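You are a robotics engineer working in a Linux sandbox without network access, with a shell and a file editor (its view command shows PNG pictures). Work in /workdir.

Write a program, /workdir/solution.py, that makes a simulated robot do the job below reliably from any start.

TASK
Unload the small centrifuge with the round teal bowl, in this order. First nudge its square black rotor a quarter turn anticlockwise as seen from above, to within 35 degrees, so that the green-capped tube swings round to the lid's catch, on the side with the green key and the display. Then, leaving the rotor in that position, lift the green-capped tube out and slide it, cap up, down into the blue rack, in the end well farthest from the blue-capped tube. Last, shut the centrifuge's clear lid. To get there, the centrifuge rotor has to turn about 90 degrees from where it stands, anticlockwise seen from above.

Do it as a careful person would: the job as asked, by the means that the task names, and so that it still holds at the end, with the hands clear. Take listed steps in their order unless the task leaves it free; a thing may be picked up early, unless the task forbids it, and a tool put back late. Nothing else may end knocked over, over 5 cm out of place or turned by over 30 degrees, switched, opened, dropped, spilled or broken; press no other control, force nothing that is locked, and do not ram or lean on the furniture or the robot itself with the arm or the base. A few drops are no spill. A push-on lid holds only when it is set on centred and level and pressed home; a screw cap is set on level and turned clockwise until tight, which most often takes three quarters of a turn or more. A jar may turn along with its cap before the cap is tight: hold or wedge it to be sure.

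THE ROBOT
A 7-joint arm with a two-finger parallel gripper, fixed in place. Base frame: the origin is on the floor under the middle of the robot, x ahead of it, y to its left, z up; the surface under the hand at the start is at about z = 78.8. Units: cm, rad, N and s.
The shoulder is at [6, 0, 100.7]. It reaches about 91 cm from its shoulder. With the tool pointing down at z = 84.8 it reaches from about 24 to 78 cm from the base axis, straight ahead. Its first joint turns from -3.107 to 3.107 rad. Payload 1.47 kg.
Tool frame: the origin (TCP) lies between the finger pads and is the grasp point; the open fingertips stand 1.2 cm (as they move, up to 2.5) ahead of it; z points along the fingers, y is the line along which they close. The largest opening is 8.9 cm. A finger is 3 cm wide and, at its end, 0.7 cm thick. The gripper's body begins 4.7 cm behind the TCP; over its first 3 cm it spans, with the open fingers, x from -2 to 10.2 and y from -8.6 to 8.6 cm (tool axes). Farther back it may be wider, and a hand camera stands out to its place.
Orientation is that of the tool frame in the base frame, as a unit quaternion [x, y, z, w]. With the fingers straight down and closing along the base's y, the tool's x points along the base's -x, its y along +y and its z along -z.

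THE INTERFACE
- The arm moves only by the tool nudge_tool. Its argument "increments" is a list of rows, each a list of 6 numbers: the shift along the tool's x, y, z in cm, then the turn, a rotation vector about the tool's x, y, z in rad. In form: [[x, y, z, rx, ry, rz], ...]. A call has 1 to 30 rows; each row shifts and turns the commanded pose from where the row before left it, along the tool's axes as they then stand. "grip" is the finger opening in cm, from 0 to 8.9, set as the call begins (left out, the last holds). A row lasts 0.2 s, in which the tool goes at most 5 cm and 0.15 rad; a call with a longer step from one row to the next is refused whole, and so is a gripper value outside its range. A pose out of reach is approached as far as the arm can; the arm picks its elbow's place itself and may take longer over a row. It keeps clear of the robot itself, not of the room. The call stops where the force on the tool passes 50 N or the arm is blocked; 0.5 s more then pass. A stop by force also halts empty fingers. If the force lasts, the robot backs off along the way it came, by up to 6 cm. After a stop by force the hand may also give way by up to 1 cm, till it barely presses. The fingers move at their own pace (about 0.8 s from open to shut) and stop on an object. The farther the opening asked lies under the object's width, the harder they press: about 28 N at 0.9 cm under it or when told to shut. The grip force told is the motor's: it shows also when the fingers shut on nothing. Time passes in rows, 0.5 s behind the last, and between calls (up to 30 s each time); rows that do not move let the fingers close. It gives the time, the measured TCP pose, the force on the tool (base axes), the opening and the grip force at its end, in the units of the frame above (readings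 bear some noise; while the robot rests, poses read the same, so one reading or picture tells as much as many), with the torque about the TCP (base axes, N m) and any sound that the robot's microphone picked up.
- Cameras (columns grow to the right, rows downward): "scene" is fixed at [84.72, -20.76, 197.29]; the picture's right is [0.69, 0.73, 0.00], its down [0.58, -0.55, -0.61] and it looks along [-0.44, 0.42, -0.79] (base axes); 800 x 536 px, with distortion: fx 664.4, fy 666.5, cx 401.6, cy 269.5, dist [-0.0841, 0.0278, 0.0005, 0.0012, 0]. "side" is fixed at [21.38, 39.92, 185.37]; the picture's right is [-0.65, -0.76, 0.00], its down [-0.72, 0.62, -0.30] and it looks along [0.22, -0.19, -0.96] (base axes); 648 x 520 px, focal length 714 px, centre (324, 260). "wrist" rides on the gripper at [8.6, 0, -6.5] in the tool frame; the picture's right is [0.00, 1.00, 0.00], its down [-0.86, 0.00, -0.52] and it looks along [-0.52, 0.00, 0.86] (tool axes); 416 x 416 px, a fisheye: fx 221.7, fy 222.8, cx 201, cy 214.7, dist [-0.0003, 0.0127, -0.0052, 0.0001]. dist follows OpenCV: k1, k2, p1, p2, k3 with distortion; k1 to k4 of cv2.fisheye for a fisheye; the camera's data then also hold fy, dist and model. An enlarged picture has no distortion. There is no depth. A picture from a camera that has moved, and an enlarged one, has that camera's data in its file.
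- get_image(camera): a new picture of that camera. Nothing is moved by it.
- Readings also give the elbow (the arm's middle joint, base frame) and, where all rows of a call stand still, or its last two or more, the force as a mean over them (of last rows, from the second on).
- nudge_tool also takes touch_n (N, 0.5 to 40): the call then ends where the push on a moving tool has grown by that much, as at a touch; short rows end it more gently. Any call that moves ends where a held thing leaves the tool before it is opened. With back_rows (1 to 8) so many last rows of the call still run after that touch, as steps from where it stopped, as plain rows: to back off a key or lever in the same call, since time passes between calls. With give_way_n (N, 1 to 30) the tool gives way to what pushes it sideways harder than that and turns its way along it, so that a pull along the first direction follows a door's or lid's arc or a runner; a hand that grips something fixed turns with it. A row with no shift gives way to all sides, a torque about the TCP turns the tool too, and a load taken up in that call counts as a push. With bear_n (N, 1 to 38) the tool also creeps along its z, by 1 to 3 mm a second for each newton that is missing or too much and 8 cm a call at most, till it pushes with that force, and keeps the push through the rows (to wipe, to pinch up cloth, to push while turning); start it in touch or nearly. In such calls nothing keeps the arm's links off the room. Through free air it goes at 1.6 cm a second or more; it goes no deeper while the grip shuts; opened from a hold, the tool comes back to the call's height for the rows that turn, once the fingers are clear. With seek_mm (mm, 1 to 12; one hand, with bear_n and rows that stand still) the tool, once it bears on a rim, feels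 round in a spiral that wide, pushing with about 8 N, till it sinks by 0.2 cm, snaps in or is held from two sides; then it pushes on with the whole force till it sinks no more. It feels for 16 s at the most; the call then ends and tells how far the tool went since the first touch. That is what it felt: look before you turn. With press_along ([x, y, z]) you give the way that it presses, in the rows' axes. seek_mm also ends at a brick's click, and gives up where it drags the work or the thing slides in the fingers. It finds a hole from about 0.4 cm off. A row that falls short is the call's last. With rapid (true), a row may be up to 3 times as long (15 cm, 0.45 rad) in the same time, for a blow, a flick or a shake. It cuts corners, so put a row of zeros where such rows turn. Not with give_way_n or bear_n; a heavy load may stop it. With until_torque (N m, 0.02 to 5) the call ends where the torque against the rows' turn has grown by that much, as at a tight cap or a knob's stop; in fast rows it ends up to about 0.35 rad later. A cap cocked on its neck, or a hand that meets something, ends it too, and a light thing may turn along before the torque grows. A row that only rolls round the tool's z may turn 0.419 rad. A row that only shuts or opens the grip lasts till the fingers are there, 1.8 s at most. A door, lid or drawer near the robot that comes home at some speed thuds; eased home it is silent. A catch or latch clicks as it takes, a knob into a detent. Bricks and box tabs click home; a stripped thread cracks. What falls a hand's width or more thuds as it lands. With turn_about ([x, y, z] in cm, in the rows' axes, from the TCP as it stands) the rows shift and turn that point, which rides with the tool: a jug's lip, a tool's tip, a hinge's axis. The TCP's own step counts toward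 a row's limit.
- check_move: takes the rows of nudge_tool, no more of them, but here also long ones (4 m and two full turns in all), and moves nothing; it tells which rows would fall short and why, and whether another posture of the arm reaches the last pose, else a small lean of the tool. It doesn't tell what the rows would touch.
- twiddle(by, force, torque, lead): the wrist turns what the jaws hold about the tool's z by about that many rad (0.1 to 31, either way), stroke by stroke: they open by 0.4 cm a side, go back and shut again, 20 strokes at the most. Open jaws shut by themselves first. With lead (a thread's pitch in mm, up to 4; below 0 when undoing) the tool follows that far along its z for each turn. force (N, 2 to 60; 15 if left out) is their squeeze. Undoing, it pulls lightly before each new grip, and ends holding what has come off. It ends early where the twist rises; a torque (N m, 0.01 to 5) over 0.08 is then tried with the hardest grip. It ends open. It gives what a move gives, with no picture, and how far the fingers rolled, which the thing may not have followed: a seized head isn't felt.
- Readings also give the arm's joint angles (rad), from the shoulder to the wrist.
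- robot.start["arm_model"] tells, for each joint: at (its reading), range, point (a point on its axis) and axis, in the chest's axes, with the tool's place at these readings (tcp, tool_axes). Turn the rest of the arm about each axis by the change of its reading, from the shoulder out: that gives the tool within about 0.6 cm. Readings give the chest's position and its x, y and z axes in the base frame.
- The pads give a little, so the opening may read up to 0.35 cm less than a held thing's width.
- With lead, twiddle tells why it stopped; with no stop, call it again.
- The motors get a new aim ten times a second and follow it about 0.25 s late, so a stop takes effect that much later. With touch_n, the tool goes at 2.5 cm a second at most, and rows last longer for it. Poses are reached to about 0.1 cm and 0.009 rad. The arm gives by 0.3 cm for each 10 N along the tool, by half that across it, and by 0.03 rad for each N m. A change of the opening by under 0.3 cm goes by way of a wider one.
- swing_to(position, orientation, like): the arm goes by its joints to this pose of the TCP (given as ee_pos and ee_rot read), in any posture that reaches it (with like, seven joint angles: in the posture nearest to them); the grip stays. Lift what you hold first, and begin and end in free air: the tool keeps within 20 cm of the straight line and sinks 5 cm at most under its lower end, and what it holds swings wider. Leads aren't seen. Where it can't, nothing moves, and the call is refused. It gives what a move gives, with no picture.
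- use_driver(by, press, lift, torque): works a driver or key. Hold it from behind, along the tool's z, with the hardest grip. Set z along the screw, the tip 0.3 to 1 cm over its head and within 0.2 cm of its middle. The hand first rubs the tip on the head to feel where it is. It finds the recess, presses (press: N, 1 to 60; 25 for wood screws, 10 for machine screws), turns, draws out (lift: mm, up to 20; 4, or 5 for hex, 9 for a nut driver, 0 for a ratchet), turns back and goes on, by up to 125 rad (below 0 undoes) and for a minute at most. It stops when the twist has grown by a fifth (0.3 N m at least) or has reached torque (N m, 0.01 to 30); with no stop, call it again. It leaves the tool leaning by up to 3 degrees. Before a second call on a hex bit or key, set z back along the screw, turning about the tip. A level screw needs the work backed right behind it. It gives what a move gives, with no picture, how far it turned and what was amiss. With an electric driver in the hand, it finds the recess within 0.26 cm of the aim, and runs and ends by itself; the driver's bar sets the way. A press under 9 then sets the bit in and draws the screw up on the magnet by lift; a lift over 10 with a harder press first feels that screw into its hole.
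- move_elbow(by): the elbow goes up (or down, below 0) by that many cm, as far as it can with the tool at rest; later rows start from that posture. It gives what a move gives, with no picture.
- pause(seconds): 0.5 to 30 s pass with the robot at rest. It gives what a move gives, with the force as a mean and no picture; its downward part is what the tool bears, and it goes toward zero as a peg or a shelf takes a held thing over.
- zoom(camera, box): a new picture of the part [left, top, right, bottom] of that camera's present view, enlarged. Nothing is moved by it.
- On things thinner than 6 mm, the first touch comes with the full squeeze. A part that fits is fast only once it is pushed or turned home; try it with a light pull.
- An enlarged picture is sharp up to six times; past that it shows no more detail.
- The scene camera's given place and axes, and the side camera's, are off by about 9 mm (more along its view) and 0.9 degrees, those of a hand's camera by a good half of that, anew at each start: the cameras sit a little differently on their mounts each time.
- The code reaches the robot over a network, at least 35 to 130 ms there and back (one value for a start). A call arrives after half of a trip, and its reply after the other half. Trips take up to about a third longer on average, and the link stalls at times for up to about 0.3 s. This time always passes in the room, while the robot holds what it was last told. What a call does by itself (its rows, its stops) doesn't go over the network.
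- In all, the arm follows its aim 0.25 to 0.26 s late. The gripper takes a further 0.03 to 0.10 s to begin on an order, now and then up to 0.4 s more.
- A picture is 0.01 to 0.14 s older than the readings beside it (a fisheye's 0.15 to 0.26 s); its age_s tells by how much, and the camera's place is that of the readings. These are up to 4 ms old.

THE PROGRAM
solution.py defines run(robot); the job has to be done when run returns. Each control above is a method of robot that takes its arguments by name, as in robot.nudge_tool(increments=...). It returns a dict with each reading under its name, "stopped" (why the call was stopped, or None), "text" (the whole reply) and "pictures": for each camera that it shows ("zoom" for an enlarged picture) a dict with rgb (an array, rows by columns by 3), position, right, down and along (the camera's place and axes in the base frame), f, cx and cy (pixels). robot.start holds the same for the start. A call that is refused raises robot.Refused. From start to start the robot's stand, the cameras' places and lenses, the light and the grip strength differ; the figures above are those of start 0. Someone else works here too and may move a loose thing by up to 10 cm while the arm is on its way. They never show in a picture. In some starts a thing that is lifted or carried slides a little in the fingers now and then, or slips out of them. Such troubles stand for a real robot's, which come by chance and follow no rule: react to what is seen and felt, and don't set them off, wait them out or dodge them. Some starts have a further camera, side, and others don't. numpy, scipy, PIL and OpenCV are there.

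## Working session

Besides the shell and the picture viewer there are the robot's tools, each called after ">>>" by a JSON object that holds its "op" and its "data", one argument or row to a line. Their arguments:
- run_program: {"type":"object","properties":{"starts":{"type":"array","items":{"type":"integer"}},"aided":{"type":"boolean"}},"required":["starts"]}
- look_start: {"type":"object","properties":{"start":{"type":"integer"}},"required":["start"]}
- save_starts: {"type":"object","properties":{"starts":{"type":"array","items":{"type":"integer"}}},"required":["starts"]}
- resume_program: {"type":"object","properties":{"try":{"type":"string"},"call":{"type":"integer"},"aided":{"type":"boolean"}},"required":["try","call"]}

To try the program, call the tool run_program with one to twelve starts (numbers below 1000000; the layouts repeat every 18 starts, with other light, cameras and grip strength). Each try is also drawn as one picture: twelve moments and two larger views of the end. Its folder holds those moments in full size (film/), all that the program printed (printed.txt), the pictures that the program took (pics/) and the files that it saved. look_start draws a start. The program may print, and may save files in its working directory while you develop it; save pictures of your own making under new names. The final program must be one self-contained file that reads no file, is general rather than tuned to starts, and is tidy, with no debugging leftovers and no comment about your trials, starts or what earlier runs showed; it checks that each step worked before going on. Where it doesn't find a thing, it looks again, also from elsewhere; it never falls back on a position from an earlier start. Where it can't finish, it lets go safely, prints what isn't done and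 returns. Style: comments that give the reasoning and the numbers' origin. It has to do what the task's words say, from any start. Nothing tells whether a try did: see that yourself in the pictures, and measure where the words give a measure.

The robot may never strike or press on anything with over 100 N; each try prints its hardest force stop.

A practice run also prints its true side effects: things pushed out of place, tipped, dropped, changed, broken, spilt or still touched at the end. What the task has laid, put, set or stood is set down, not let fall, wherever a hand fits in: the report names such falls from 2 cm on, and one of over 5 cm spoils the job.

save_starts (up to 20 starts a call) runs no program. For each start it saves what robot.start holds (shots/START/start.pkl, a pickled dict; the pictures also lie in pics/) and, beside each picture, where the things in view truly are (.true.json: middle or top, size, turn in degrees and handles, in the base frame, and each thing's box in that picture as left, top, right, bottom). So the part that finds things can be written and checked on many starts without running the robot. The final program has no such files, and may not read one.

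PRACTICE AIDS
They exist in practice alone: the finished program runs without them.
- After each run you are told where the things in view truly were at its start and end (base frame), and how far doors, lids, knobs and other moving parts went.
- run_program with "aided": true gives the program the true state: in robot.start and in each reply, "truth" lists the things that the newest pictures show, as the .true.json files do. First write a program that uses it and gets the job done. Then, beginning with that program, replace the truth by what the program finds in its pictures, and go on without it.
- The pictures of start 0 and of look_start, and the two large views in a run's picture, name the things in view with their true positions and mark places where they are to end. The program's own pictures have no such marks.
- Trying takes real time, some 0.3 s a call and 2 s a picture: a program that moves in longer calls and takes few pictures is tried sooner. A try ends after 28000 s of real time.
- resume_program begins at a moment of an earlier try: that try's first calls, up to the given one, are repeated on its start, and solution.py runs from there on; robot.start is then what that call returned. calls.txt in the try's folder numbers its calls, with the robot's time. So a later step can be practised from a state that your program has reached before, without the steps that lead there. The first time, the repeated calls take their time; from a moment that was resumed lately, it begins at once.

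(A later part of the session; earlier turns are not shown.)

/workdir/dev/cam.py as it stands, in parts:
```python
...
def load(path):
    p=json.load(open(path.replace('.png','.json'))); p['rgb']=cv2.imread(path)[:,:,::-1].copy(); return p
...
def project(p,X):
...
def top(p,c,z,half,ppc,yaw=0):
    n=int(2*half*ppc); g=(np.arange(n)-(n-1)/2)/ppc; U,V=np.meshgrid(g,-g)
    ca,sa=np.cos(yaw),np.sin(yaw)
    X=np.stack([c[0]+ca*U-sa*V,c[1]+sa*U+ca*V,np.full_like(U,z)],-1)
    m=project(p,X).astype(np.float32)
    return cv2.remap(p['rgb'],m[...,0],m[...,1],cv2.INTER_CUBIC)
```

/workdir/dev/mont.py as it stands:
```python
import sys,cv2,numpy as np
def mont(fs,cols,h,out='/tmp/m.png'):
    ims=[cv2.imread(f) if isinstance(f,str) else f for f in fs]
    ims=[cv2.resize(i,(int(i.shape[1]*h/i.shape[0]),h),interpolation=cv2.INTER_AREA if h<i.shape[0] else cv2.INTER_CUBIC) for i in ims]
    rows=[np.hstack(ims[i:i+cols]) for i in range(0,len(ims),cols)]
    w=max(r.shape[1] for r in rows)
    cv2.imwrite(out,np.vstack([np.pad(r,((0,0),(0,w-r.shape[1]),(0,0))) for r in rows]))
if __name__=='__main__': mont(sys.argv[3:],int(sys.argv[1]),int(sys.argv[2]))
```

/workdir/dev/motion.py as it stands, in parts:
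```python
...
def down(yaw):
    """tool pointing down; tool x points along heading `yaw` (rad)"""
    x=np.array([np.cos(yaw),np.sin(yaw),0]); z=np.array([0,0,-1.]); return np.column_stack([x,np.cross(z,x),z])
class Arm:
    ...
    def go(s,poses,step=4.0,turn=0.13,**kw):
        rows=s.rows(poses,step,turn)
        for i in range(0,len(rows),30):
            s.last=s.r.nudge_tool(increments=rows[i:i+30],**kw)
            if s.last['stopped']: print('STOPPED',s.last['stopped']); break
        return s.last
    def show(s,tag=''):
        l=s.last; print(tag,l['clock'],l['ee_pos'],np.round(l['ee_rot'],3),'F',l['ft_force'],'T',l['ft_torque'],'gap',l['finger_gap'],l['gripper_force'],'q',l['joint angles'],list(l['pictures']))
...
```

>>> {"op": "run_program", "data": {
  "starts": [0],
  "aided": true
}}

```text
start 0: the program ran to its end; ended at 60 s after 51 calls; force stops 0; side effects: none; picture: runs/004_start0/film.png
truly, at the start (base frame, cm): centrifuge rotor middle [37.5, 37.5, 85.8], turned to 45.0 degrees (shut 0.0, open 360.0); blue rack fourth well top [55.8, 19.2, 79.2], turned -45.0 degrees; centrifuge lid middle [43.2, 43.3, 99.6], turned to 98.8 degrees (shut 0.0, open 100.0)
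truly, at the end (base frame, cm): centrifuge rotor middle [37.5, 37.5, 85.8], turned to 134.1 degrees (shut 0.0, open 360.0); sample tube middle [55.8, 19.3, 82.0], turned 12.0 degrees; blue rack fourth well top [55.9, 19.2, 79.2], turned -45.0 degrees; centrifuge lid middle [41.4, 41.4, 99.4], turned to 79.5 degrees (shut 0.0, open 100.0); mini centrifuge middle [36.3, 36.4, 85.2], turned -45.0 degrees; centrifuge start key middle [33.7, 28.6, 83.5], slid to -0.0 (shut 0.0, open 0.2); mini centrifuge plug middle [38.1, 53.7, 80.9], turned -46.0 degrees; mini centrifuge cord middle [36.2, 47.9, 80.2]; tube cap middle [50.3, 24.7, 84.4], turned -45.0 degrees; narrow tube rack middle [51.7, 54.4, 82.0], turned -45.0 degrees; sample tube middle [50.3, 24.7, 82.0], turned -45.0 degrees; side clamp switch middle [27.6, 58.6, 82.4], turned to -0.0 degrees (shut 0.0, open 24.0); tube cap middle [68.3, 42.4, 85.7], turned -75.0 degrees; tube cap middle [55.8, 19.3, 84.4], turned 12.0 degrees; tube cap middle [69.9, 44.1, 85.7], turned -50.0 degrees; blue tube rack middle [53.1, 22.0, 80.4], turned -45.0 degrees
truly, parts that move: centrifuge rotor turns from 0 (shut) to 360 (open) degrees: 45 at the start, 44.9 to 134.1 on the way, 134.1 at the end; centrifuge lid turns from 0 (shut) to 100 (open) degrees: 98.8 at the start, 79.5 to 98.9 on the way, 79.5 at the end; centrifuge start key slides from 0 (shut) to 2 (open) mm: -0 at the start, -0 to -0 on the way, -0 at the end; side clamp switch turns from 0 (shut) to 24 (open) degrees: -0 at the start, -0 to -0 on the way, -0 at the end; tube clamp switch turns from 0 (shut) to 24 (open) degrees: -0 at the start, -0 to -0 on the way, -0 at the end; clamp jaw slides from 0 (shut) to 7 (open) mm: -0 at the start, -0 to -0 on the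 way, -0 at the end
 [ 0.     1.     0.001 -0.002] F [0.4, -1.1, 0.3] T [0.03, 0.01, 0.01] gap 1.92 27.6 q [0.7, 0.328, -0.365, 1.904, 0.147, 0.937, -2.876] []
released 38.4 [55.88, 19.24, 87.98] [ 0.     1.     0.001 -0.002] F [0.3, 0.5, -0.9] T [0.03, 0.01, 0.02] gap 3.41 0.1 q [0.7, 0.328, -0.365, 1.904, 0.147, 0.937, -2.876] []
up 39.4 [55.74, 19.16, 94.9] [-0.001  1.     0.002  0.001] F [0.2, 0.1, 0.5] T [0.0, -0.03, 0.03] gap 3.41 0.1 q [0.696, 0.236, -0.363, 1.819, 0.096, 1.101, -2.843] []
behind 44.0 [47.49, 43.6, 114.09] [ 0.347  0.938  0.001 -0.001] F [-0.1, -0.4, 0.2] T [0.01, -0.01, 0.02] gap 0.0 21.2 q [0.871, 0.787, -0.278, 0.372, 0.216, 1.991, -1.672] []
lid 104 48.1 [45.84, 45.79, 108.06] [0.379 0.925 0.001 0.003] F [0.8, 0.2, -0.4] T [0.0, 0.04, 0.0] gap 0.0 21.8 q [0.967, 0.527, -0.182, 1.004, 0.086, 1.614, -1.552] []
[98.9] ['chest position: [0.01, -0.0, 100.7]', 'chest axes: [[1.0, 0.0, 0.0], [0.0, 1.0, 0.0], [0.0, 0.0, 1.0]]']
lid 98 49.7 [44.84, 44.86, 108.49] [ 0.383  0.924  0.001 -0.001] F [0.7, 0.3, -0.3] T [0.04, -0.02, -0.04] gap 0.0 22.3 q [0.974, 0.461, -0.182, 1.093, 0.084, 1.592, -1.541] []
[96.4] ['chest position: [0.01, -0.0, 100.7]', 'chest axes: [[1.0, 0.0, 0.0], [0.0, 1.0, 0.0], [0.0, 0.0, 1.0]]']
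lid 92 51.5 [43.71, 43.67, 108.78] [ 0.383  0.924  0.001 -0.001] F [-0.3, 0.9, 0.8] T [-0.01, -0.02, 0.02] gap 0.0 22.0 q [0.986, 0.384, -0.18, 1.197, 0.07, 1.562, -1.534] []
[90.5] ['chest position: [0.01, -0.0, 100.7]', 'chest axes: [[1.0, 0.0, 0.0], [0.0, 1.0, 0.0], [0.0, 0.0, 1.0]]']
lid 86 53.1 [42.57, 42.73, 108.83] [ 0.384  0.923 -0.003  0.001] F [0.3, -0.2, -0.4] T [-0.01, 0.0, 0.02] gap 0.0 21.7 q [1.0, 0.328, -0.178, 1.274, 0.054, 1.548, -1.524] []
[85.1] ['chest position: [0.01, -0.0, 100.7]', 'chest axes: [[1.0, 0.0, 0.0], [0.0, 1.0, 0.0], [0.0, 0.0, 1.0]]']
lid 80 54.7 [41.6, 41.63, 108.72] [0.383 0.924 0.    0.002] F [0.1, 1.0, -0.9] T [-0.02, 0.01, -0.02] gap 0.0 22.1 q [1.009, 0.258, -0.175, 1.377, 0.042, 1.508, -1.517] []
[79.7] ['chest position: [0.01, -0.0, 100.7]', 'chest axes: [[1.0, 0.0, 0.0], [0.0, 1.0, 0.0], [0.0, 0.0, 1.0]]']
clock: 59.6
ee_pos: [41.64, 41.53, 113.73]
ee_rot: [0.384, 0.923, 0.001, -0.002]
ft_force: [0.0, -0.5, -0.3]
mean force: [-0.14, -0.11, 0.01]
ft_torque: [0.01, -0.02, 0.02]
finger_gap: 0.0
gripper_force: 21.1
joint angles: [0.983, 0.312, -0.168, 1.154, 0.058, 1.679, -1.524]
elbow: [14.34, 11.0, 127.08]
chest position: [0.01, -0.0, 100.7]
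chest axes: [[1.0, 0.0, 0.0], [0.0, 1.0, 0.0], [0.0, 0.0, 1.0]]
```

```bash
cd /workdir/runs/004_start0; head -60 printed.txt | cut -c1-190 | grep -v chest; cd pics; ls *zoom.png | tr '\n' ' '; python3 ../../../dev/mont.py 4 380 $(ls *zoom.png | sed -n '4,11p')
```

```text
above 2.5 [35.46, 35.28, 121.91] [0.538 0.843 0.    0.   ] F [1.0, -0.9, 0.6] T [0.06, 0.02, 0.06] gap 0.0 21.7 q [1.201, 0.091, -0.36, 1.197, 0.033, 1.859, -1.154] []
zero 3.5 [35.41, 35.4, 121.86] [0.536 0.844 0.001 0.   ] F [0.8, 0.5, 0.4] T [0.03, -0.02, 0.01] gap 0.0 21.3 q [1.203, 0.091, -0.358, 1.199, 0.031, 1.857, -1.154] []
zero 4.3 [35.41, 35.4, 121.86] [0.536 0.844 0.001 0.   ] F [0.0, -0.1, 0.0] T [0.03, 0.0, 0.0] gap 0.0 21.1 q [1.203, 0.091, -0.358, 1.199, 0.031, 1.857, -1.154] []
low 6.6 [35.25, 35.25, 92.18] [0.536 0.844 0.    0.   ] F [-0.7, 0.3, 0.4] T [-0.01, 0.0, 0.0] gap 0.0 21.2 q [1.157, 0.014, -0.279, 2.162, 0.003, 0.967, -1.133] []
pause 7.7 [35.24, 35.25, 92.17] [0.536 0.844 0.001 0.   ] F [0.1, -0.1, -0.3] T [0.03, -0.01, -0.02] gap 0.0 21.2 q [1.157, 0.012, -0.279, 2.164, 0.003, 0.965, -1.133] []
STOPPED stopped in row 12: the force on the tool changed by as much as was asked; the commanded pose now lies on the row's line, as far along as the tool got
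touch 10.9 [35.31, 35.36, 90.16] [0.54  0.841 0.    0.   ] F [-0.3, -0.5, -0.2] T [0.0, 0.01, 0.0] gap 0.0 22.2 q [1.15, 0.047, -0.276, 2.187, 0.016, 0.911, -1.133] []
clock: 10.9
ee_pos: [35.31, 35.36, 90.16]
ee_rot: [0.54, 0.841, 0.0, 0.0]
ft_force: [-0.3, -0.5, -0.2]
ft_torque: [0.0, 0.01, 0.0]
finger_gap: 0.0
gripper_force: 22.2
joint angles: [1.15, 0.047, -0.276, 2.187, 0.016, 0.911, -1.133]
elbow: [9.87, 5.38, 129.85]
joints allow a turn about the tool's z of: [4.189, -1.92]
stopped in row 12: the force on the tool changed by as much as was asked; the commanded pose now lies on the row's line, as far along as the tool got
turn 12.9 [36.81, 34.66, 90.15] [ 0.297  0.955 -0.001 -0.001] F [-0.1, 0.5, 4.3] T [0.0, -0.05, -0.03] gap 0.0 21.9 q [1.1, 0.063, -0.258, 2.166, 0.023, 0.918, -1.71] []
[75.9]
turn 14.9 [38.27, 34.64, 90.13] [0.045 0.999 0.001 0.   ] F [-0.1, 1.5, 3.4] T [0.02, -0.05, -0.02] gap 0.0 22.0 q [1.049, 0.091, -0.234, 2.135, 0.028, 0.918, -2.253] []
[104.7]
turn 16.9 [39.6, 35.34, 90.14] [-0.217  0.976 -0.001  0.001] F [-0.7, -0.9, 3.7] T [0.01, 0.03, -0.01] gap 0.0 21.6 q [0.998, 0.134, -0.192, 2.079, 0.028, 0.93, -2.789] []
[133.6]
clock: 16.9
ee_pos: [39.6, 35.34, 90.14]
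ee_rot: [-0.217, 0.976, -0.001, 0.001]
ft_force: [-0.7, -0.9, 3.7]
ft_torque: [0.01, 0.03, -0.01]
finger_gap: 0.0
gripper_force: 21.6
joint angles: [0.998, 0.134, -0.192, 2.079, 0.028, 0.93, -2.789]
elbow: [11.77, 6.78, 129.04]
joints allow a turn about the tool's z of: [5.934, -0.175]
up 18.3 [39.59, 35.22, 95.79] [-0.217  0.976 -0.002  0.001] F [-0.4, -0.6, -0.5] T [-0.04, -0.02, 0.0] gap 0.0 21.6 q [0.988, 0.068, -0.182, 1.99, 0.01, 1.087, -2.777] []
over tube 19.3 [35.38, 35.43, 96.08] [-0.217  0.976 -0.002  0.001] F [-0.5, -0.5, -0.2] T [0.03, -0.02, 0.02] gap 3.39 0.0 q [1.019, -0.023, -0.138, 2.084, -0.007, 1.08, -2.695] []
at tube 22.5 [35.38, 35.42, 90.56] [-0.215  0.977  0.001 -0.001] F [0.3, -0.5, 0.7] T [0.03, 0.0, -0.01] gap 3.39 0.2 q [1.007, 0.042, -0.131, 2.178, 0.01, 0.923, -2.704] []
gripped 24.5 [35.35, 35.43, 90.53] [-0.215  0.977  0.    -0.002] F [-0.5, 0.5, 0.2] T [-0.01, -0.01, 0.01] gap 1.92 27.8 q [1.007, 0.042, -0.131, 2.178, 0.01, 0.923, -2.704] []
lift 26.7 [35.38, 35.28, 94.56] [-0.215  0.977  0.001 -0.001] F [0.3, -0.1, 0.1] T [-0.02, 0.03, 0.02] gap 1.92 27.6 q [1.0, -0.01, -0.124, 2.117, 0.002, 1.037, -2.7] []
lift 28.3 [35.42, 35.43, 100.98] [-0.218  0.976  0.002  0.   ] F [0.5, -0.5, 1.3] T [-0.02, 0.01, 0.0] gap 1.92 28.5 q [0.991, -0.056, -0.112, 1.981, -0.003, 1.215, -2.7] []
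over well 32.5 [55.7, 19.14, 90.1] [ 0.     1.    -0.002  0.002] F [0.2, -1.2, 0.1] T [-0.03, 0.01, 0.01] gap 1.92 28.4 q [0.717, 0.29, -0.38, 1.894, 0.122, 0.977, -2.859] []
over well 34.2 [55.88, 19.23, 89.45] [ 0.     1.     0.001 -0.002] F [0.1, 0.0, -0.5] T [-0.04, -0.01, 0.0] gap 1.92 27.7 q [0.709, 0.309, -0.375, 1.887, 0.14, 0.974, -2.871] []
STOPPED stopped in row 10: the force on the tool changed by as much as was asked; the commanded pose now lies on the row's line, as far along as the tool got
in well 36.9 [55.88, 19.24, 87.98] [ 0.     1.     0.001 -0.002] F [0.4, -1.1, 0.3] T [0.03, 0.01, 0.01] gap 1.92 27.6 q [0.7, 0.328, -0.365, 1.904, 0.147, 0.937, -2.876] []
released 38.4 [55.88, 19.24, 87.98] [ 0.     1.     0.001 -0.002] F [0.3, 0.5, -0.9] T [0.03, 0.01, 0.02] gap 3.41 0.1 q [0.7, 0.328, -0.365, 1.904, 0.147, 0.937, -2.876] []
up 39.4 [55.74, 19.16, 94.9] [-0.001  1.     0.002  0.001] F [0.2, 0.1, 0.5] T [0.0, -0.03, 0.03] gap 3.41 0.1 q [0.696, 0.236, -0.363, 1.819, 0.096, 1.101, -2.843] []
behind 44.0 [47.49, 43.6, 114.09] [ 0.347  0.938  0.001 -0.001] F [-0.1, -0.4, 0.2] T [0.01, -0.01, 0.02] gap 0.0 21.2 q [0.871, 0.787, -0.278, 0.372, 0.216, 1.991, -1.672] []
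lid 104 48.1 [45.84, 45.79, 108.06] [0.379 0.925 0.001 0.003] F [0.8, 0.2, -0.4] T [0.0, 0.04, 0.0] gap 0.0 21.8 q [0.967, 0.527, -0.182, 1.004, 0.086, 1.614, -1.552] []
lid 98 49.7 [44.84, 44.86, 108.49] [ 0.383  0.924  0.001 -0.001] F [0.7, 0.3, -0.3] T [0.04, -0.02, -0.04] gap 0.0 22.3 q [0.974, 0.461, -0.182, 1.093, 0.084, 1.592, -1.541] []
lid 92 51.5 [43.71, 43.67, 108.78] [ 0.383  0.924  0.001 -0.001] F [-0.3, 0.9, 0.8] T [-0.01, -0.02, 0.02] gap 0.0 22.0 q [0.986, 0.384, -0.18, 1.197, 0.07, 1.562, -1.534] []
lid 86 53.1 [42.57, 42.73, 108.83] [ 0.384  0.923 -0.003  0.001] F [0.3, -0.2, -0.4] T [-0.01, 0.0, 0.02] gap 0.0 21.7 q [1.0, 0.328, -0.178, 1.274, 0.054, 1.548, -1.524] []
lid 80 54.7 [41.6, 41.63, 108.72] [0.383 0.924 0.    0.002] F [0.1, 1.0, -0.9] T [-0.02, 0.01, -0.02] gap 0.0 22.1 q [1.009, 0.258, -0.175, 1.377, 0.042, 1.508, -1.517] []
008_zoom.png 011_zoom.png 013_zoom.png 015_zoom.png 020_zoom.png 023_zoom.png 027_zoom.png 031_zoom.png 035_zoom.png 036_zoom.png 043_zoom.png 048_zoom.png 051_zoom.png 053_zoom.png 055_zoom.png 057_zoom.png 
```

View /tmp/m.png

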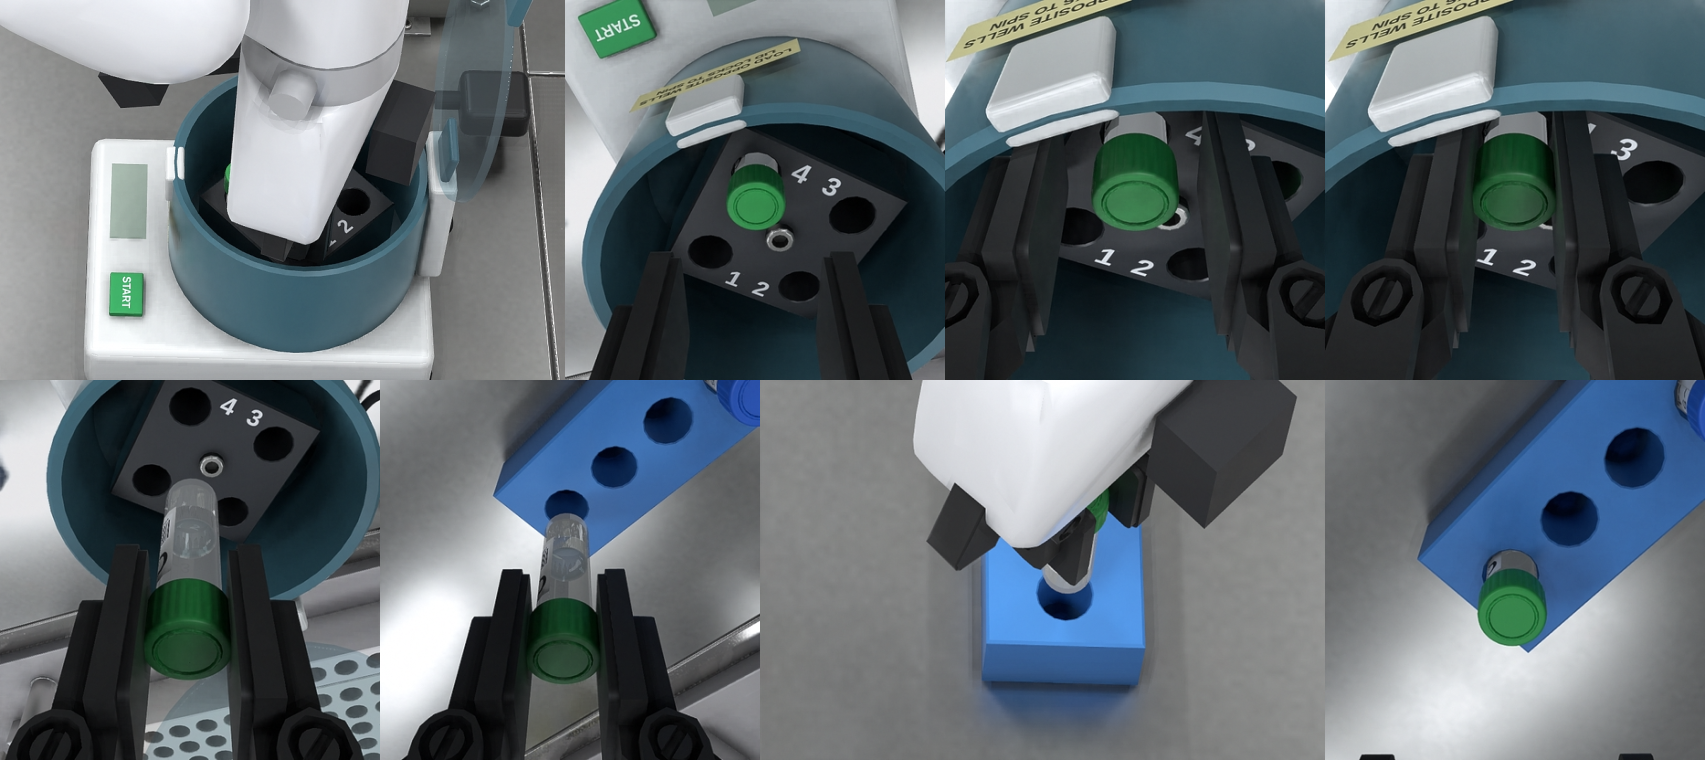

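```bash
cd /workdir; cat dev/motion.py > solution.py; sed 's/^import.*//' dev/cam.py >> solution.py; cat >> solution.py <<'EOF'
def pol(r,ang,z=0): return np.array([r*np.cos(ang),r*np.sin(ang),z])
def zoomat(robot,cam,P,half):
    pic=robot.get_image(camera=cam)['pictures'][cam]
    u,v=project(pic,P); h=half*pic['f']/np.linalg.norm(P-pic['position'])
    return robot.zoom(camera=cam,box=[int(u-h),int(v-h),int(u+h),int(v+h)])
def run(robot):
    a=Arm(robot); rad=np.radians
    c=np.array([37.48,37.48,0]); F=rad(225)
    for d in [[0,0,0]]*2+[[.05,0,0]]*6+[[-.05,0,0]]*6+[[0,.05,0]]*6+[[0,-.05,0]]*6+[[0,0,-.05]]*4+[[0,0,.05]]*4:
        a.last=robot.nudge_tool(increments=[d+[0,0,0]]); print(d,np.round(a.R.T@(a.p-robot.start['ee_pos']),2),a.last['ee_rot'])
    H=c+pol(-7.3,F,91.8)
    def at(ang,r,off): return H+pol(r*np.cos(rad(ang))-off*np.sin(rad(ang)),F,r*np.sin(rad(ang))+off*np.cos(rad(ang))+2.5)
    R=down(F-rad(90))
    a.go([(at(86,14.5,1)+[0,0,5],R),(at(86,14.5,1),R)])
    prev=80
    for ang in (60,45,30,20,10,5):
        a.go([(at(t,14.5,1),R) for t in np.linspace(prev,ang,6)],step=0.6); a.show(f'lid {ang}'); prev=ang
        print([t['now'] for t in zoomat(robot,'scene',c+[0,0,94],12)['truth'] if 'lid' in t['name']], [l for l in a.last['text'].split('\n') if 'sound' in l or 'click' in l or 'thud' in l])
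    for k in range(12):
        a.go([(a.p-[0,0,.2],R)],touch_n=15); a.show('press'); print([l for l in a.last['text'].split('\n') if 'sound' in l or 'click' in l or 'thud' in l],[t['now'] for t in robot.get_image(camera='wrist')['truth'] if 'lid' in t['name']])
        if a.last['ft_force'][2]>12: break
    print(a.last['text'],list(a.last))
    a.go([(a.p+[0,0,15],R)]); zoomat(robot,'wrist',c+[0,0,92],11);  zoomat(robot,'scene',c+[0,0,92],11)
EOF
grep -n nudge runs/004_start0/calls.txt | tail -3; tail -2 runs/004_start0/calls.txt
```

```text
46:46 53.1 s nudge_tool
48:48 54.7 s nudge_tool
50:50 55.9 s nudge_tool
50 55.9 s nudge_tool
51 59.6 s pause
```

>>> {"op": "resume_program", "data": {
  "try": "runs/004_start0",
  "call": 51,
  "aided": true
}}

```text
start 0: the program ran to its end; ended at 122 s after 82 calls; force stops 0; side effects: none; picture: runs/005_start0/film.png
truly, at the start (base frame, cm): centrifuge rotor middle [37.5, 37.5, 85.8], turned to 45.0 degrees (shut 0.0, open 360.0); blue rack fourth well top [55.8, 19.2, 79.2], turned -45.0 degrees; centrifuge lid middle [43.2, 43.3, 99.6], turned to 98.8 degrees (shut 0.0, open 100.0)
truly, at the end (base frame, cm): centrifuge rotor middle [37.5, 37.5, 85.8], turned to 133.3 degrees (shut 0.0, open 360.0); sample tube middle [55.8, 19.2, 82.0], turned 21.0 degrees; blue rack fourth well top [55.8, 19.2, 79.2], turned -45.0 degrees; centrifuge lid middle [37.1, 37.2, 91.5], turned to -0.0 degrees (shut 0.0, open 100.0); centrifuge start key middle [33.7, 28.6, 83.5], slid to -0.0 (shut 0.0, open 0.2); mini centrifuge middle [36.3, 36.4, 85.2], turned -45.0 degrees; tube cap middle [50.3, 24.7, 84.4], turned -45.0 degrees; mini centrifuge cord middle [36.2, 47.9, 80.2]; sample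 tube middle [50.3, 24.7, 82.0], turned -45.0 degrees; mini centrifuge plug middle [38.1, 53.7, 80.9], turned -46.0 degrees; tube cap middle [55.8, 19.2, 84.4], turned 21.0 degrees; blue tube rack middle [53.0, 21.9, 80.4], turned -45.0 degrees; side clamp switch middle [27.6, 58.6, 82.4], turned to -0.0 degrees (shut 0.0, open 24.0); narrow tube rack middle [51.7, 54.4, 82.0], turned -45.0 degrees; tube clamp switch middle [24.6, 61.5, 82.4], turned to -0.0 degrees (shut 0.0, open 24.0); tube cap middle [68.3, 42.4, 85.7], turned -75.0 degrees
truly, parts that move: centrifuge rotor turns from 0 (shut) to 360 (open) degrees: 45 at the start, 44.9 to 133.6 on the way, 133.3 at the end; centrifuge lid turns from 0 (shut) to 100 (open) degrees: 98.8 at the start, -0 to 98.9 on the way, -0 at the end; centrifuge start key slides from 0 (shut) to 2 (open) mm: -0 at the start, -0 to -0 on the way, -0 at the end; side clamp switch turns from 0 (shut) to 24 (open) degrees: -0 at the start, -0 to -0 on the way, -0 at the end; tube clamp switch turns from 0 (shut) to 24 (open) degrees: -0 at the start, -0 to -0 on the way, -0 at the end; clamp jaw slides from 0 (shut) to 7 (open) mm: -0 at the start, -0 to -0 on the way, -0 at the end

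[] [-0.0]
press 110.1 [32.52, 32.44, 96.03] [0.384 0.924 0.    0.001] F [0.5, -0.7, -0.3] T [0.02, -0.01, -0.01] gap 0.0 22.3 q [0.96, -0.159, -0.07, 2.234, -0.016, 1.066, -1.456] []
[] [-0.0]
press 111.1 [32.51, 32.42, 95.79] [0.384 0.924 0.    0.001] F [0.0, -0.4, 0.5] T [0.01, -0.02, 0.01] gap 0.0 21.8 q [0.96, -0.157, -0.07, 2.238, -0.016, 1.061, -1.456] []
[] [-0.0]
press 112.1 [32.52, 32.43, 95.59] [0.384 0.924 0.    0.001] F [0.9, -0.5, -0.3] T [0.01, 0.0, -0.01] gap 0.0 21.9 q [0.96, -0.155, -0.07, 2.241, -0.014, 1.054, -1.456] []
[] [-0.0]
press 113.2 [32.51, 32.42, 95.36] [ 0.38   0.925  0.001 -0.003] F [0.4, -0.2, -1.0] T [-0.01, -0.01, 0.03] gap 0.0 21.8 q [0.96, -0.154, -0.073, 2.246, -0.005, 1.047, -1.473] []
[] [-0.0]
press 114.3 [32.45, 32.48, 95.17] [0.383 0.924 0.    0.001] F [-0.3, 0.0, 0.8] T [-0.03, -0.02, 0.01] gap 0.0 21.8 q [0.958, -0.15, -0.068, 2.25, -0.014, 1.042, -1.456] []
[] [-0.0]
press 115.2 [32.48, 32.47, 94.98] [0.384 0.923 0.    0.001] F [-0.2, 0.6, 0.2] T [-0.01, 0.0, 0.0] gap 0.0 21.6 q [0.958, -0.148, -0.068, 2.253, -0.014, 1.037, -1.456] []
[] [-0.0]
press 116.2 [32.43, 32.42, 94.77] [0.38  0.925 0.    0.001] F [1.0, 0.5, -0.2] T [-0.02, 0.01, -0.01] gap 0.0 22.0 q [0.958, -0.15, -0.068, 2.262, -0.014, 1.028, -1.463] []
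[] [-0.0]
press 117.4 [32.43, 32.4, 94.58] [ 0.384  0.923  0.001 -0.003] F [-0.4, 0.3, -0.7] T [-0.02, -0.01, -0.01] gap 0.0 21.7 q [0.958, -0.148, -0.072, 2.265, -0.005, 1.021, -1.464] []
[] [-0.0]
press 118.4 [32.38, 32.46, 94.35] [0.383 0.924 0.    0.001] F [-0.3, -0.3, -1.5] T [0.01, -0.02, 0.04] gap 0.0 21.7 q [0.958, -0.143, -0.066, 2.267, -0.014, 1.016, -1.454] []
[] [-0.0]
press 119.4 [32.39, 32.48, 94.29] [0.384 0.923 0.    0.001] F [0.6, 0.5, 1.0] T [0.01, 0.01, -0.03] gap 0.0 22.3 q [0.958, -0.143, -0.066, 2.269, -0.014, 1.014, -1.454] []
[] [-0.0]
clock: 119.4
ee_pos: [32.39, 32.48, 94.29]
ee_rot: [0.384, 0.923, 0.0, 0.001]
ft_force: [0.6, 0.5, 1.0]
ft_torque: [0.01, 0.01, -0.03]
finger_gap: 0.0
gripper_force: 22.3
joint angles: [0.958, -0.143, -0.066, 2.269, -0.014, 1.014, -1.454]
elbow: [6.71, 0.49, 130.32]
joints allow a turn about the tool's z of: [4.538, -1.571]
chest position: [0.01, -0.0, 100.7]
chest axes: [[1.0, 0.0, 0.0], [0.0, 1.0, 0.0], [0.0, 0.0, 1.0]] ['stopped', 'text', 'clock', 'ee_pos', 'ee_rot', 'ft_force', 'ft_torque', 'finger_gap', 'gripper_force', 'joint angles', 'elbow', "joints allow a turn about the tool's z of", 'chest position', 'chest axes', 'truth', 'pictures']
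```

```bash
cd /workdir/runs/005_start0; head -54 printed.txt | cut -c1-120 | sed 's/\[0.38.*//' ; cd pics; python3 ../../../dev/mont.py 4 330 $(ls *zoom.png | tail -8)
```

```text
[0, 0, 0] [0. 0. 0.] [0.373, 0.928, -0.001, -0.003]
[0, 0, 0] [0. 0. 0.] [0.373, 0.928, -0.001, -0.003]
[0.05, 0, 0] [ 0.11  0.   -0.01] [0.373, 0.928, -0.001, -0.003]
[0.05, 0, 0] [ 0.1   0.   -0.01] [0.373, 0.928, -0.001, -0.003]
[0.05, 0, 0] [ 0.22 -0.    0.  ] [0.373, 0.928, -0.001, -0.003]
[0.05, 0, 0] [ 0.21 -0.    0.  ] [0.373, 0.928, -0.001, -0.003]
[0.05, 0, 0] [ 0.33 -0.    0.01] [0.373, 0.928, -0.001, -0.003]
[0.05, 0, 0] [0.33 0.01 0.01] [0.373, 0.928, -0.001, -0.003]
[-0.05, 0, 0] [ 0.32 -0.    0.01] [0.373, 0.928, -0.001, -0.003]
[-0.05, 0, 0] [0.21 0.   0.01] [0.374, 0.927, -0.001, -0.003]
[-0.05, 0, 0] [0.22 0.01 0.01] [0.373, 0.928, -0.001, -0.003]
[-0.05, 0, 0] [ 0.11 -0.01  0.01] [0.374, 0.928, -0.001, -0.003]
[-0.05, 0, 0] [0.02 0.01 0.01] [0.374, 0.928, -0.001, -0.003]
[-0.05, 0, 0] [0.02 0.01 0.01] [0.373, 0.928, -0.001, -0.003]
[0, 0.05, 0] [0.02 0.01 0.01] [0.373, 0.928, -0.001, -0.003]
[0, 0.05, 0] [0.03 0.11 0.01] [0.373, 0.928, -0.001, -0.003]
[0, 0.05, 0] [ 0.03  0.11 -0.01] [0.373, 0.928, -0.001, -0.003]
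[0, 0.05, 0] [ 0.03  0.22 -0.  ] [0.373, 0.928, -0.001, -0.003]
[0, 0.05, 0] [ 0.04  0.21 -0.01] [0.373, 0.928, -0.001, -0.003]
[0, 0.05, 0] [ 0.01  0.3  -0.01] [0.373, 0.928, -0.001, -0.003]
[0, -0.05, 0] [ 0.04  0.22 -0.01] [0.373, 0.928, 0.0, -0.003]
[0, -0.05, 0] [0.04 0.21 0.01] [0.373, 0.928, -0.001, -0.003]
[0, -0.05, 0] [ 0.03  0.09 -0.01] [0.373, 0.928, -0.001, -0.003]
[0, -0.05, 0] [ 0.02  0.09 -0.  ] [0.373, 0.928, -0.001, -0.003]
[0, -0.05, 0] [ 0.04  0.01 -0.01] [0.373, 0.928, -0.001, -0.003]
[0, -0.05, 0] [0.03 0.01 0.  ] [0.373, 0.928, -0.001, -0.003]
[0, 0, -0.05] [0.03 0.01 0.  ] [0.373, 0.928, -0.001, -0.003]
[0, 0, -0.05] [ 0.06 -0.11 -0.11] [0.373, 0.928, -0.001, -0.003]
[0, 0, -0.05] [ 0.05 -0.11 -0.08] [0.373, 0.928, -0.001, -0.003]
[0, 0, -0.05] [ 0.02 -0.09 -0.21] [0.373, 0.928, -0.001, -0.003]
[0, 0, 0.05] [ 0.02 -0.09 -0.19] [0.373, 0.928, -0.001, -0.003]
[0, 0, 0.05] [ 0.06  0.   -0.09] [0.373, 0.928, -0.001, -0.003]
[0, 0, 0.05] [ 0.06  0.   -0.1 ] [0.373, 0.928, -0.001, -0.003]
[0, 0, 0.05] [0.04 0.   0.  ] [0.373, 0.928, -0.001, -0.003]
lid 60 93.8 [38.04, 38.04, 107.2] [ 0.384  0.923  0.003 -0.002] F [0.6, -0.5, 0.6] T [0.02, 0.02, -0.01] gap 0.0 21.4 q 
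[43.5] []
lid 45 97.0 [35.88, 35.87, 105.39] 
[-0.0] ['heard: click']
lid 30 100.2 [34.04, 34.16, 102.39] [ 0.38   0.925 -0.004  0.   ] F [0.2, 0.8, -0.1] T [0.02, 0.02, 0.0] gap 0.0 21.9 q 
[-0.0] []
lid 20 102.4 [33.31, 33.18, 100.11] 
[-0.0] []
lid 10 104.6 [32.7, 32.74, 97.82] [ 0.38   0.925 -0.002  0.001] F [0.3, -0.4, -0.2] T [0.01, 0.0, -0.02] gap 0.0 21.6 q 
[-0.0] []
lid 5 106.8 [32.45, 32.47, 96.54] [ 0.384  0.923  0.    -0.003] F [0.5, -0.5, 0.4] T [-0.01, -0.03, 0.0] gap 0.0 22.1 q 
[-0.0] []
press 108.0 [32.44, 32.5, 96.37] [ 0.384  0.923 -0.001  0.001] F [-0.8, 0.1, 0.2] T [-0.05, -0.03, 0.0] gap 0.0 21.5 q [
[] [-0.0]
press 109.0 [32.52, 32.48, 96.15] [ 0.381  0.925  0.001 -0.002] F [-0.4, -0.7, 0.9] T [0.05, 0.0, 0.02] gap 0.0 21.5 q [
[] [-0.0]
press 110.1 [32.52, 32.44, 96.03] 
[] [-0.0]
press 111.1 [32.51, 32.42, 95.79] 
[] [-0.0]
```

View /tmp/m.png

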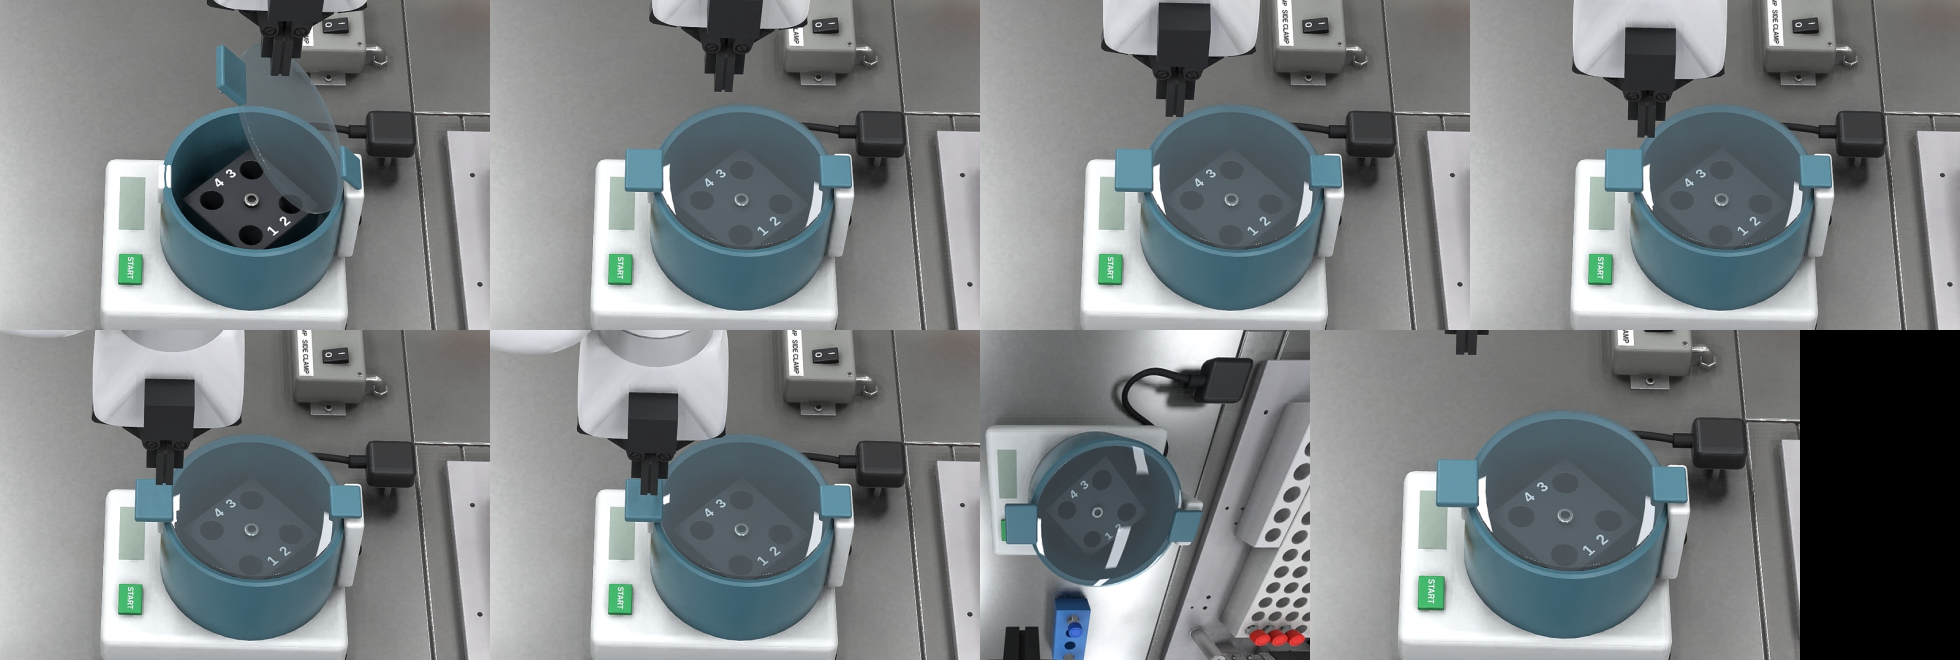

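>>> {"op": "save_starts", "data": {
  "starts": [100,101,102,103,104,105,106,107,108,109,110,111,112,113,114,115,116,117,118,119]
}}

```text
shots/100: start.pkl, pics/000_scene.true.json, pics/000_wrist.true.json, pics/000_side.true.json
shots/101: start.pkl, pics/000_scene.true.json, pics/000_wrist.true.json, pics/000_side.true.json
shots/102: start.pkl, pics/000_scene.true.json, pics/000_wrist.true.json, pics/000_side.true.json
shots/103: start.pkl, pics/000_scene.true.json, pics/000_wrist.true.json, pics/000_side.true.json
shots/104: start.pkl, pics/000_scene.true.json, pics/000_wrist.true.json, pics/000_side.true.json
shots/105: start.pkl, pics/000_scene.true.json, pics/000_wrist.true.json, pics/000_side.true.json
shots/106: start.pkl, pics/000_scene.true.json, pics/000_wrist.true.json, pics/000_side.true.json
shots/107: start.pkl, pics/000_scene.true.json, pics/000_wrist.true.json, pics/000_side.true.json
shots/108: start.pkl, pics/000_scene.true.json, pics/000_wrist.true.json, pics/000_side.true.json
shots/109: start.pkl, pics/000_scene.true.json, pics/000_wrist.true.json, pics/000_side.true.json
shots/110: start.pkl, pics/000_scene.true.json, pics/000_wrist.true.json, pics/000_side.true.json
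shots/111: start.pkl, pics/000_scene.true.json, pics/000_wrist.true.json, pics/000_side.true.json
shots/112: start.pkl, pics/000_scene.true.json, pics/000_wrist.true.json, pics/000_side.true.json
shots/113: start.pkl, pics/000_scene.true.json, pics/000_wrist.true.json, pics/000_side.true.json
shots/114: start.pkl, pics/000_scene.true.json, pics/000_wrist.true.json, pics/000_side.true.json
shots/115: start.pkl, pics/000_scene.true.json, pics/000_wrist.true.json, pics/000_side.true.json
shots/116: start.pkl, pics/000_scene.true.json, pics/000_wrist.true.json, pics/000_side.true.json
shots/117: start.pkl, pics/000_scene.true.json, pics/000_wrist.true.json, pics/000_side.true.json
shots/118: start.pkl, pics/000_scene.true.json, pics/000_wrist.true.json, pics/000_side.true.json
shots/119: start.pkl, pics/000_scene.true.json, pics/000_wrist.true.json, pics/000_side.true.json
```

>>> {"op": "save_starts", "data": {
  "starts": [220,221,222,223,224,225,226,227,228,229,230,231,232,233,234,235,236,237,238,239]
}}

```text
shots/220: start.pkl, pics/000_scene.true.json, pics/000_wrist.true.json, pics/000_side.true.json
shots/221: start.pkl, pics/000_scene.true.json, pics/000_wrist.true.json, pics/000_side.true.json
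shots/222: start.pkl, pics/000_scene.true.json, pics/000_wrist.true.json, pics/000_side.true.json
shots/223: start.pkl, pics/000_scene.true.json, pics/000_wrist.true.json, pics/000_side.true.json
shots/224: start.pkl, pics/000_scene.true.json, pics/000_wrist.true.json, pics/000_side.true.json
shots/225: start.pkl, pics/000_scene.true.json, pics/000_wrist.true.json, pics/000_side.true.json
shots/226: start.pkl, pics/000_scene.true.json, pics/000_wrist.true.json, pics/000_side.true.json
shots/227: start.pkl, pics/000_scene.true.json, pics/000_wrist.true.json, pics/000_side.true.json
shots/228: start.pkl, pics/000_scene.true.json, pics/000_wrist.true.json, pics/000_side.true.json
shots/229: start.pkl, pics/000_scene.true.json, pics/000_wrist.true.json, pics/000_side.true.json
shots/230: start.pkl, pics/000_scene.true.json, pics/000_wrist.true.json, pics/000_side.true.json
shots/231: start.pkl, pics/000_scene.true.json, pics/000_wrist.true.json, pics/000_side.true.json
shots/232: start.pkl, pics/000_scene.true.json, pics/000_wrist.true.json, pics/000_side.true.json
shots/233: start.pkl, pics/000_scene.true.json, pics/000_wrist.true.json, pics/000_side.true.json
shots/234: start.pkl, pics/000_scene.true.json, pics/000_wrist.true.json, pics/000_side.true.json
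shots/235: start.pkl, pics/000_scene.true.json, pics/000_wrist.true.json, pics/000_side.true.json
shots/236: start.pkl, pics/000_scene.true.json, pics/000_wrist.true.json, pics/000_side.true.json
shots/237: start.pkl, pics/000_scene.true.json, pics/000_wrist.true.json, pics/000_side.true.json
shots/238: start.pkl, pics/000_scene.true.json, pics/000_wrist.true.json, pics/000_side.true.json
shots/239: start.pkl, pics/000_scene.true.json, pics/000_wrist.true.json, pics/000_side.true.json
```

```bash
cd /workdir/dev; cat > colors.py <<'EOF'
from cam import *
from mont import mont
import pickle,glob,os
def truth(i):
    seen={}
    for f in glob.glob(f'../shots/{i}/pics/*.true.json'):
        for t in json.load(open(f))['things']: seen[t['name']]=t
    return seen
ids=sorted(int(os.path.basename(d)) for d in glob.glob('../shots/*'))
if __name__=='__main__':
  ims=[]; S=set(); zs=[]
  for i in ids:
    s=pickle.load(open(f'../shots/{i}/start.pkl','rb')); T=truth(i)
    c=T['centrifuge rotor']['pivot']; S.add((round(c[0]),round(c[1]),c[2],T['centrifuge rotor']['now'],T['centrifuge lid']['now'],tuple(T['centrifuge lid']['axis']),tuple(np.round(np.array(T['blue rack fourth well']['top'])-c)))); zs.append(s['ee_pos'])
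    if i>=100 and len(ims)<40:
        ims.append(top(s['pictures']['scene'],np.array(c)+[4,-4,0],86,22,4.5)[:,:,::-1])
  print(S,np.min(zs,0),np.max(zs,0))
  mont(ims,8,198)
EOF
python3 colors.py
```

```text
{(34, 41, 84.8, 45.0, 98.8, (-0.71, 0.71, 0.0), (np.float64(18.0), np.float64(-18.0), np.float64(-6.0))), (38, 45, 84.8, 45.0, 98.8, (-0.71, 0.71, 0.0), (np.float64(18.0), np.float64(-18.0), np.float64(-6.0))), (38, 38, 84.8, 45.0, 98.8, (-0.71, 0.71, 0.0), (np.float64(18.0), np.float64(-18.0), np.float64(-6.0)))} [ -0.36   0.5  117.98] [ 39.95  40.32 130.73]
```

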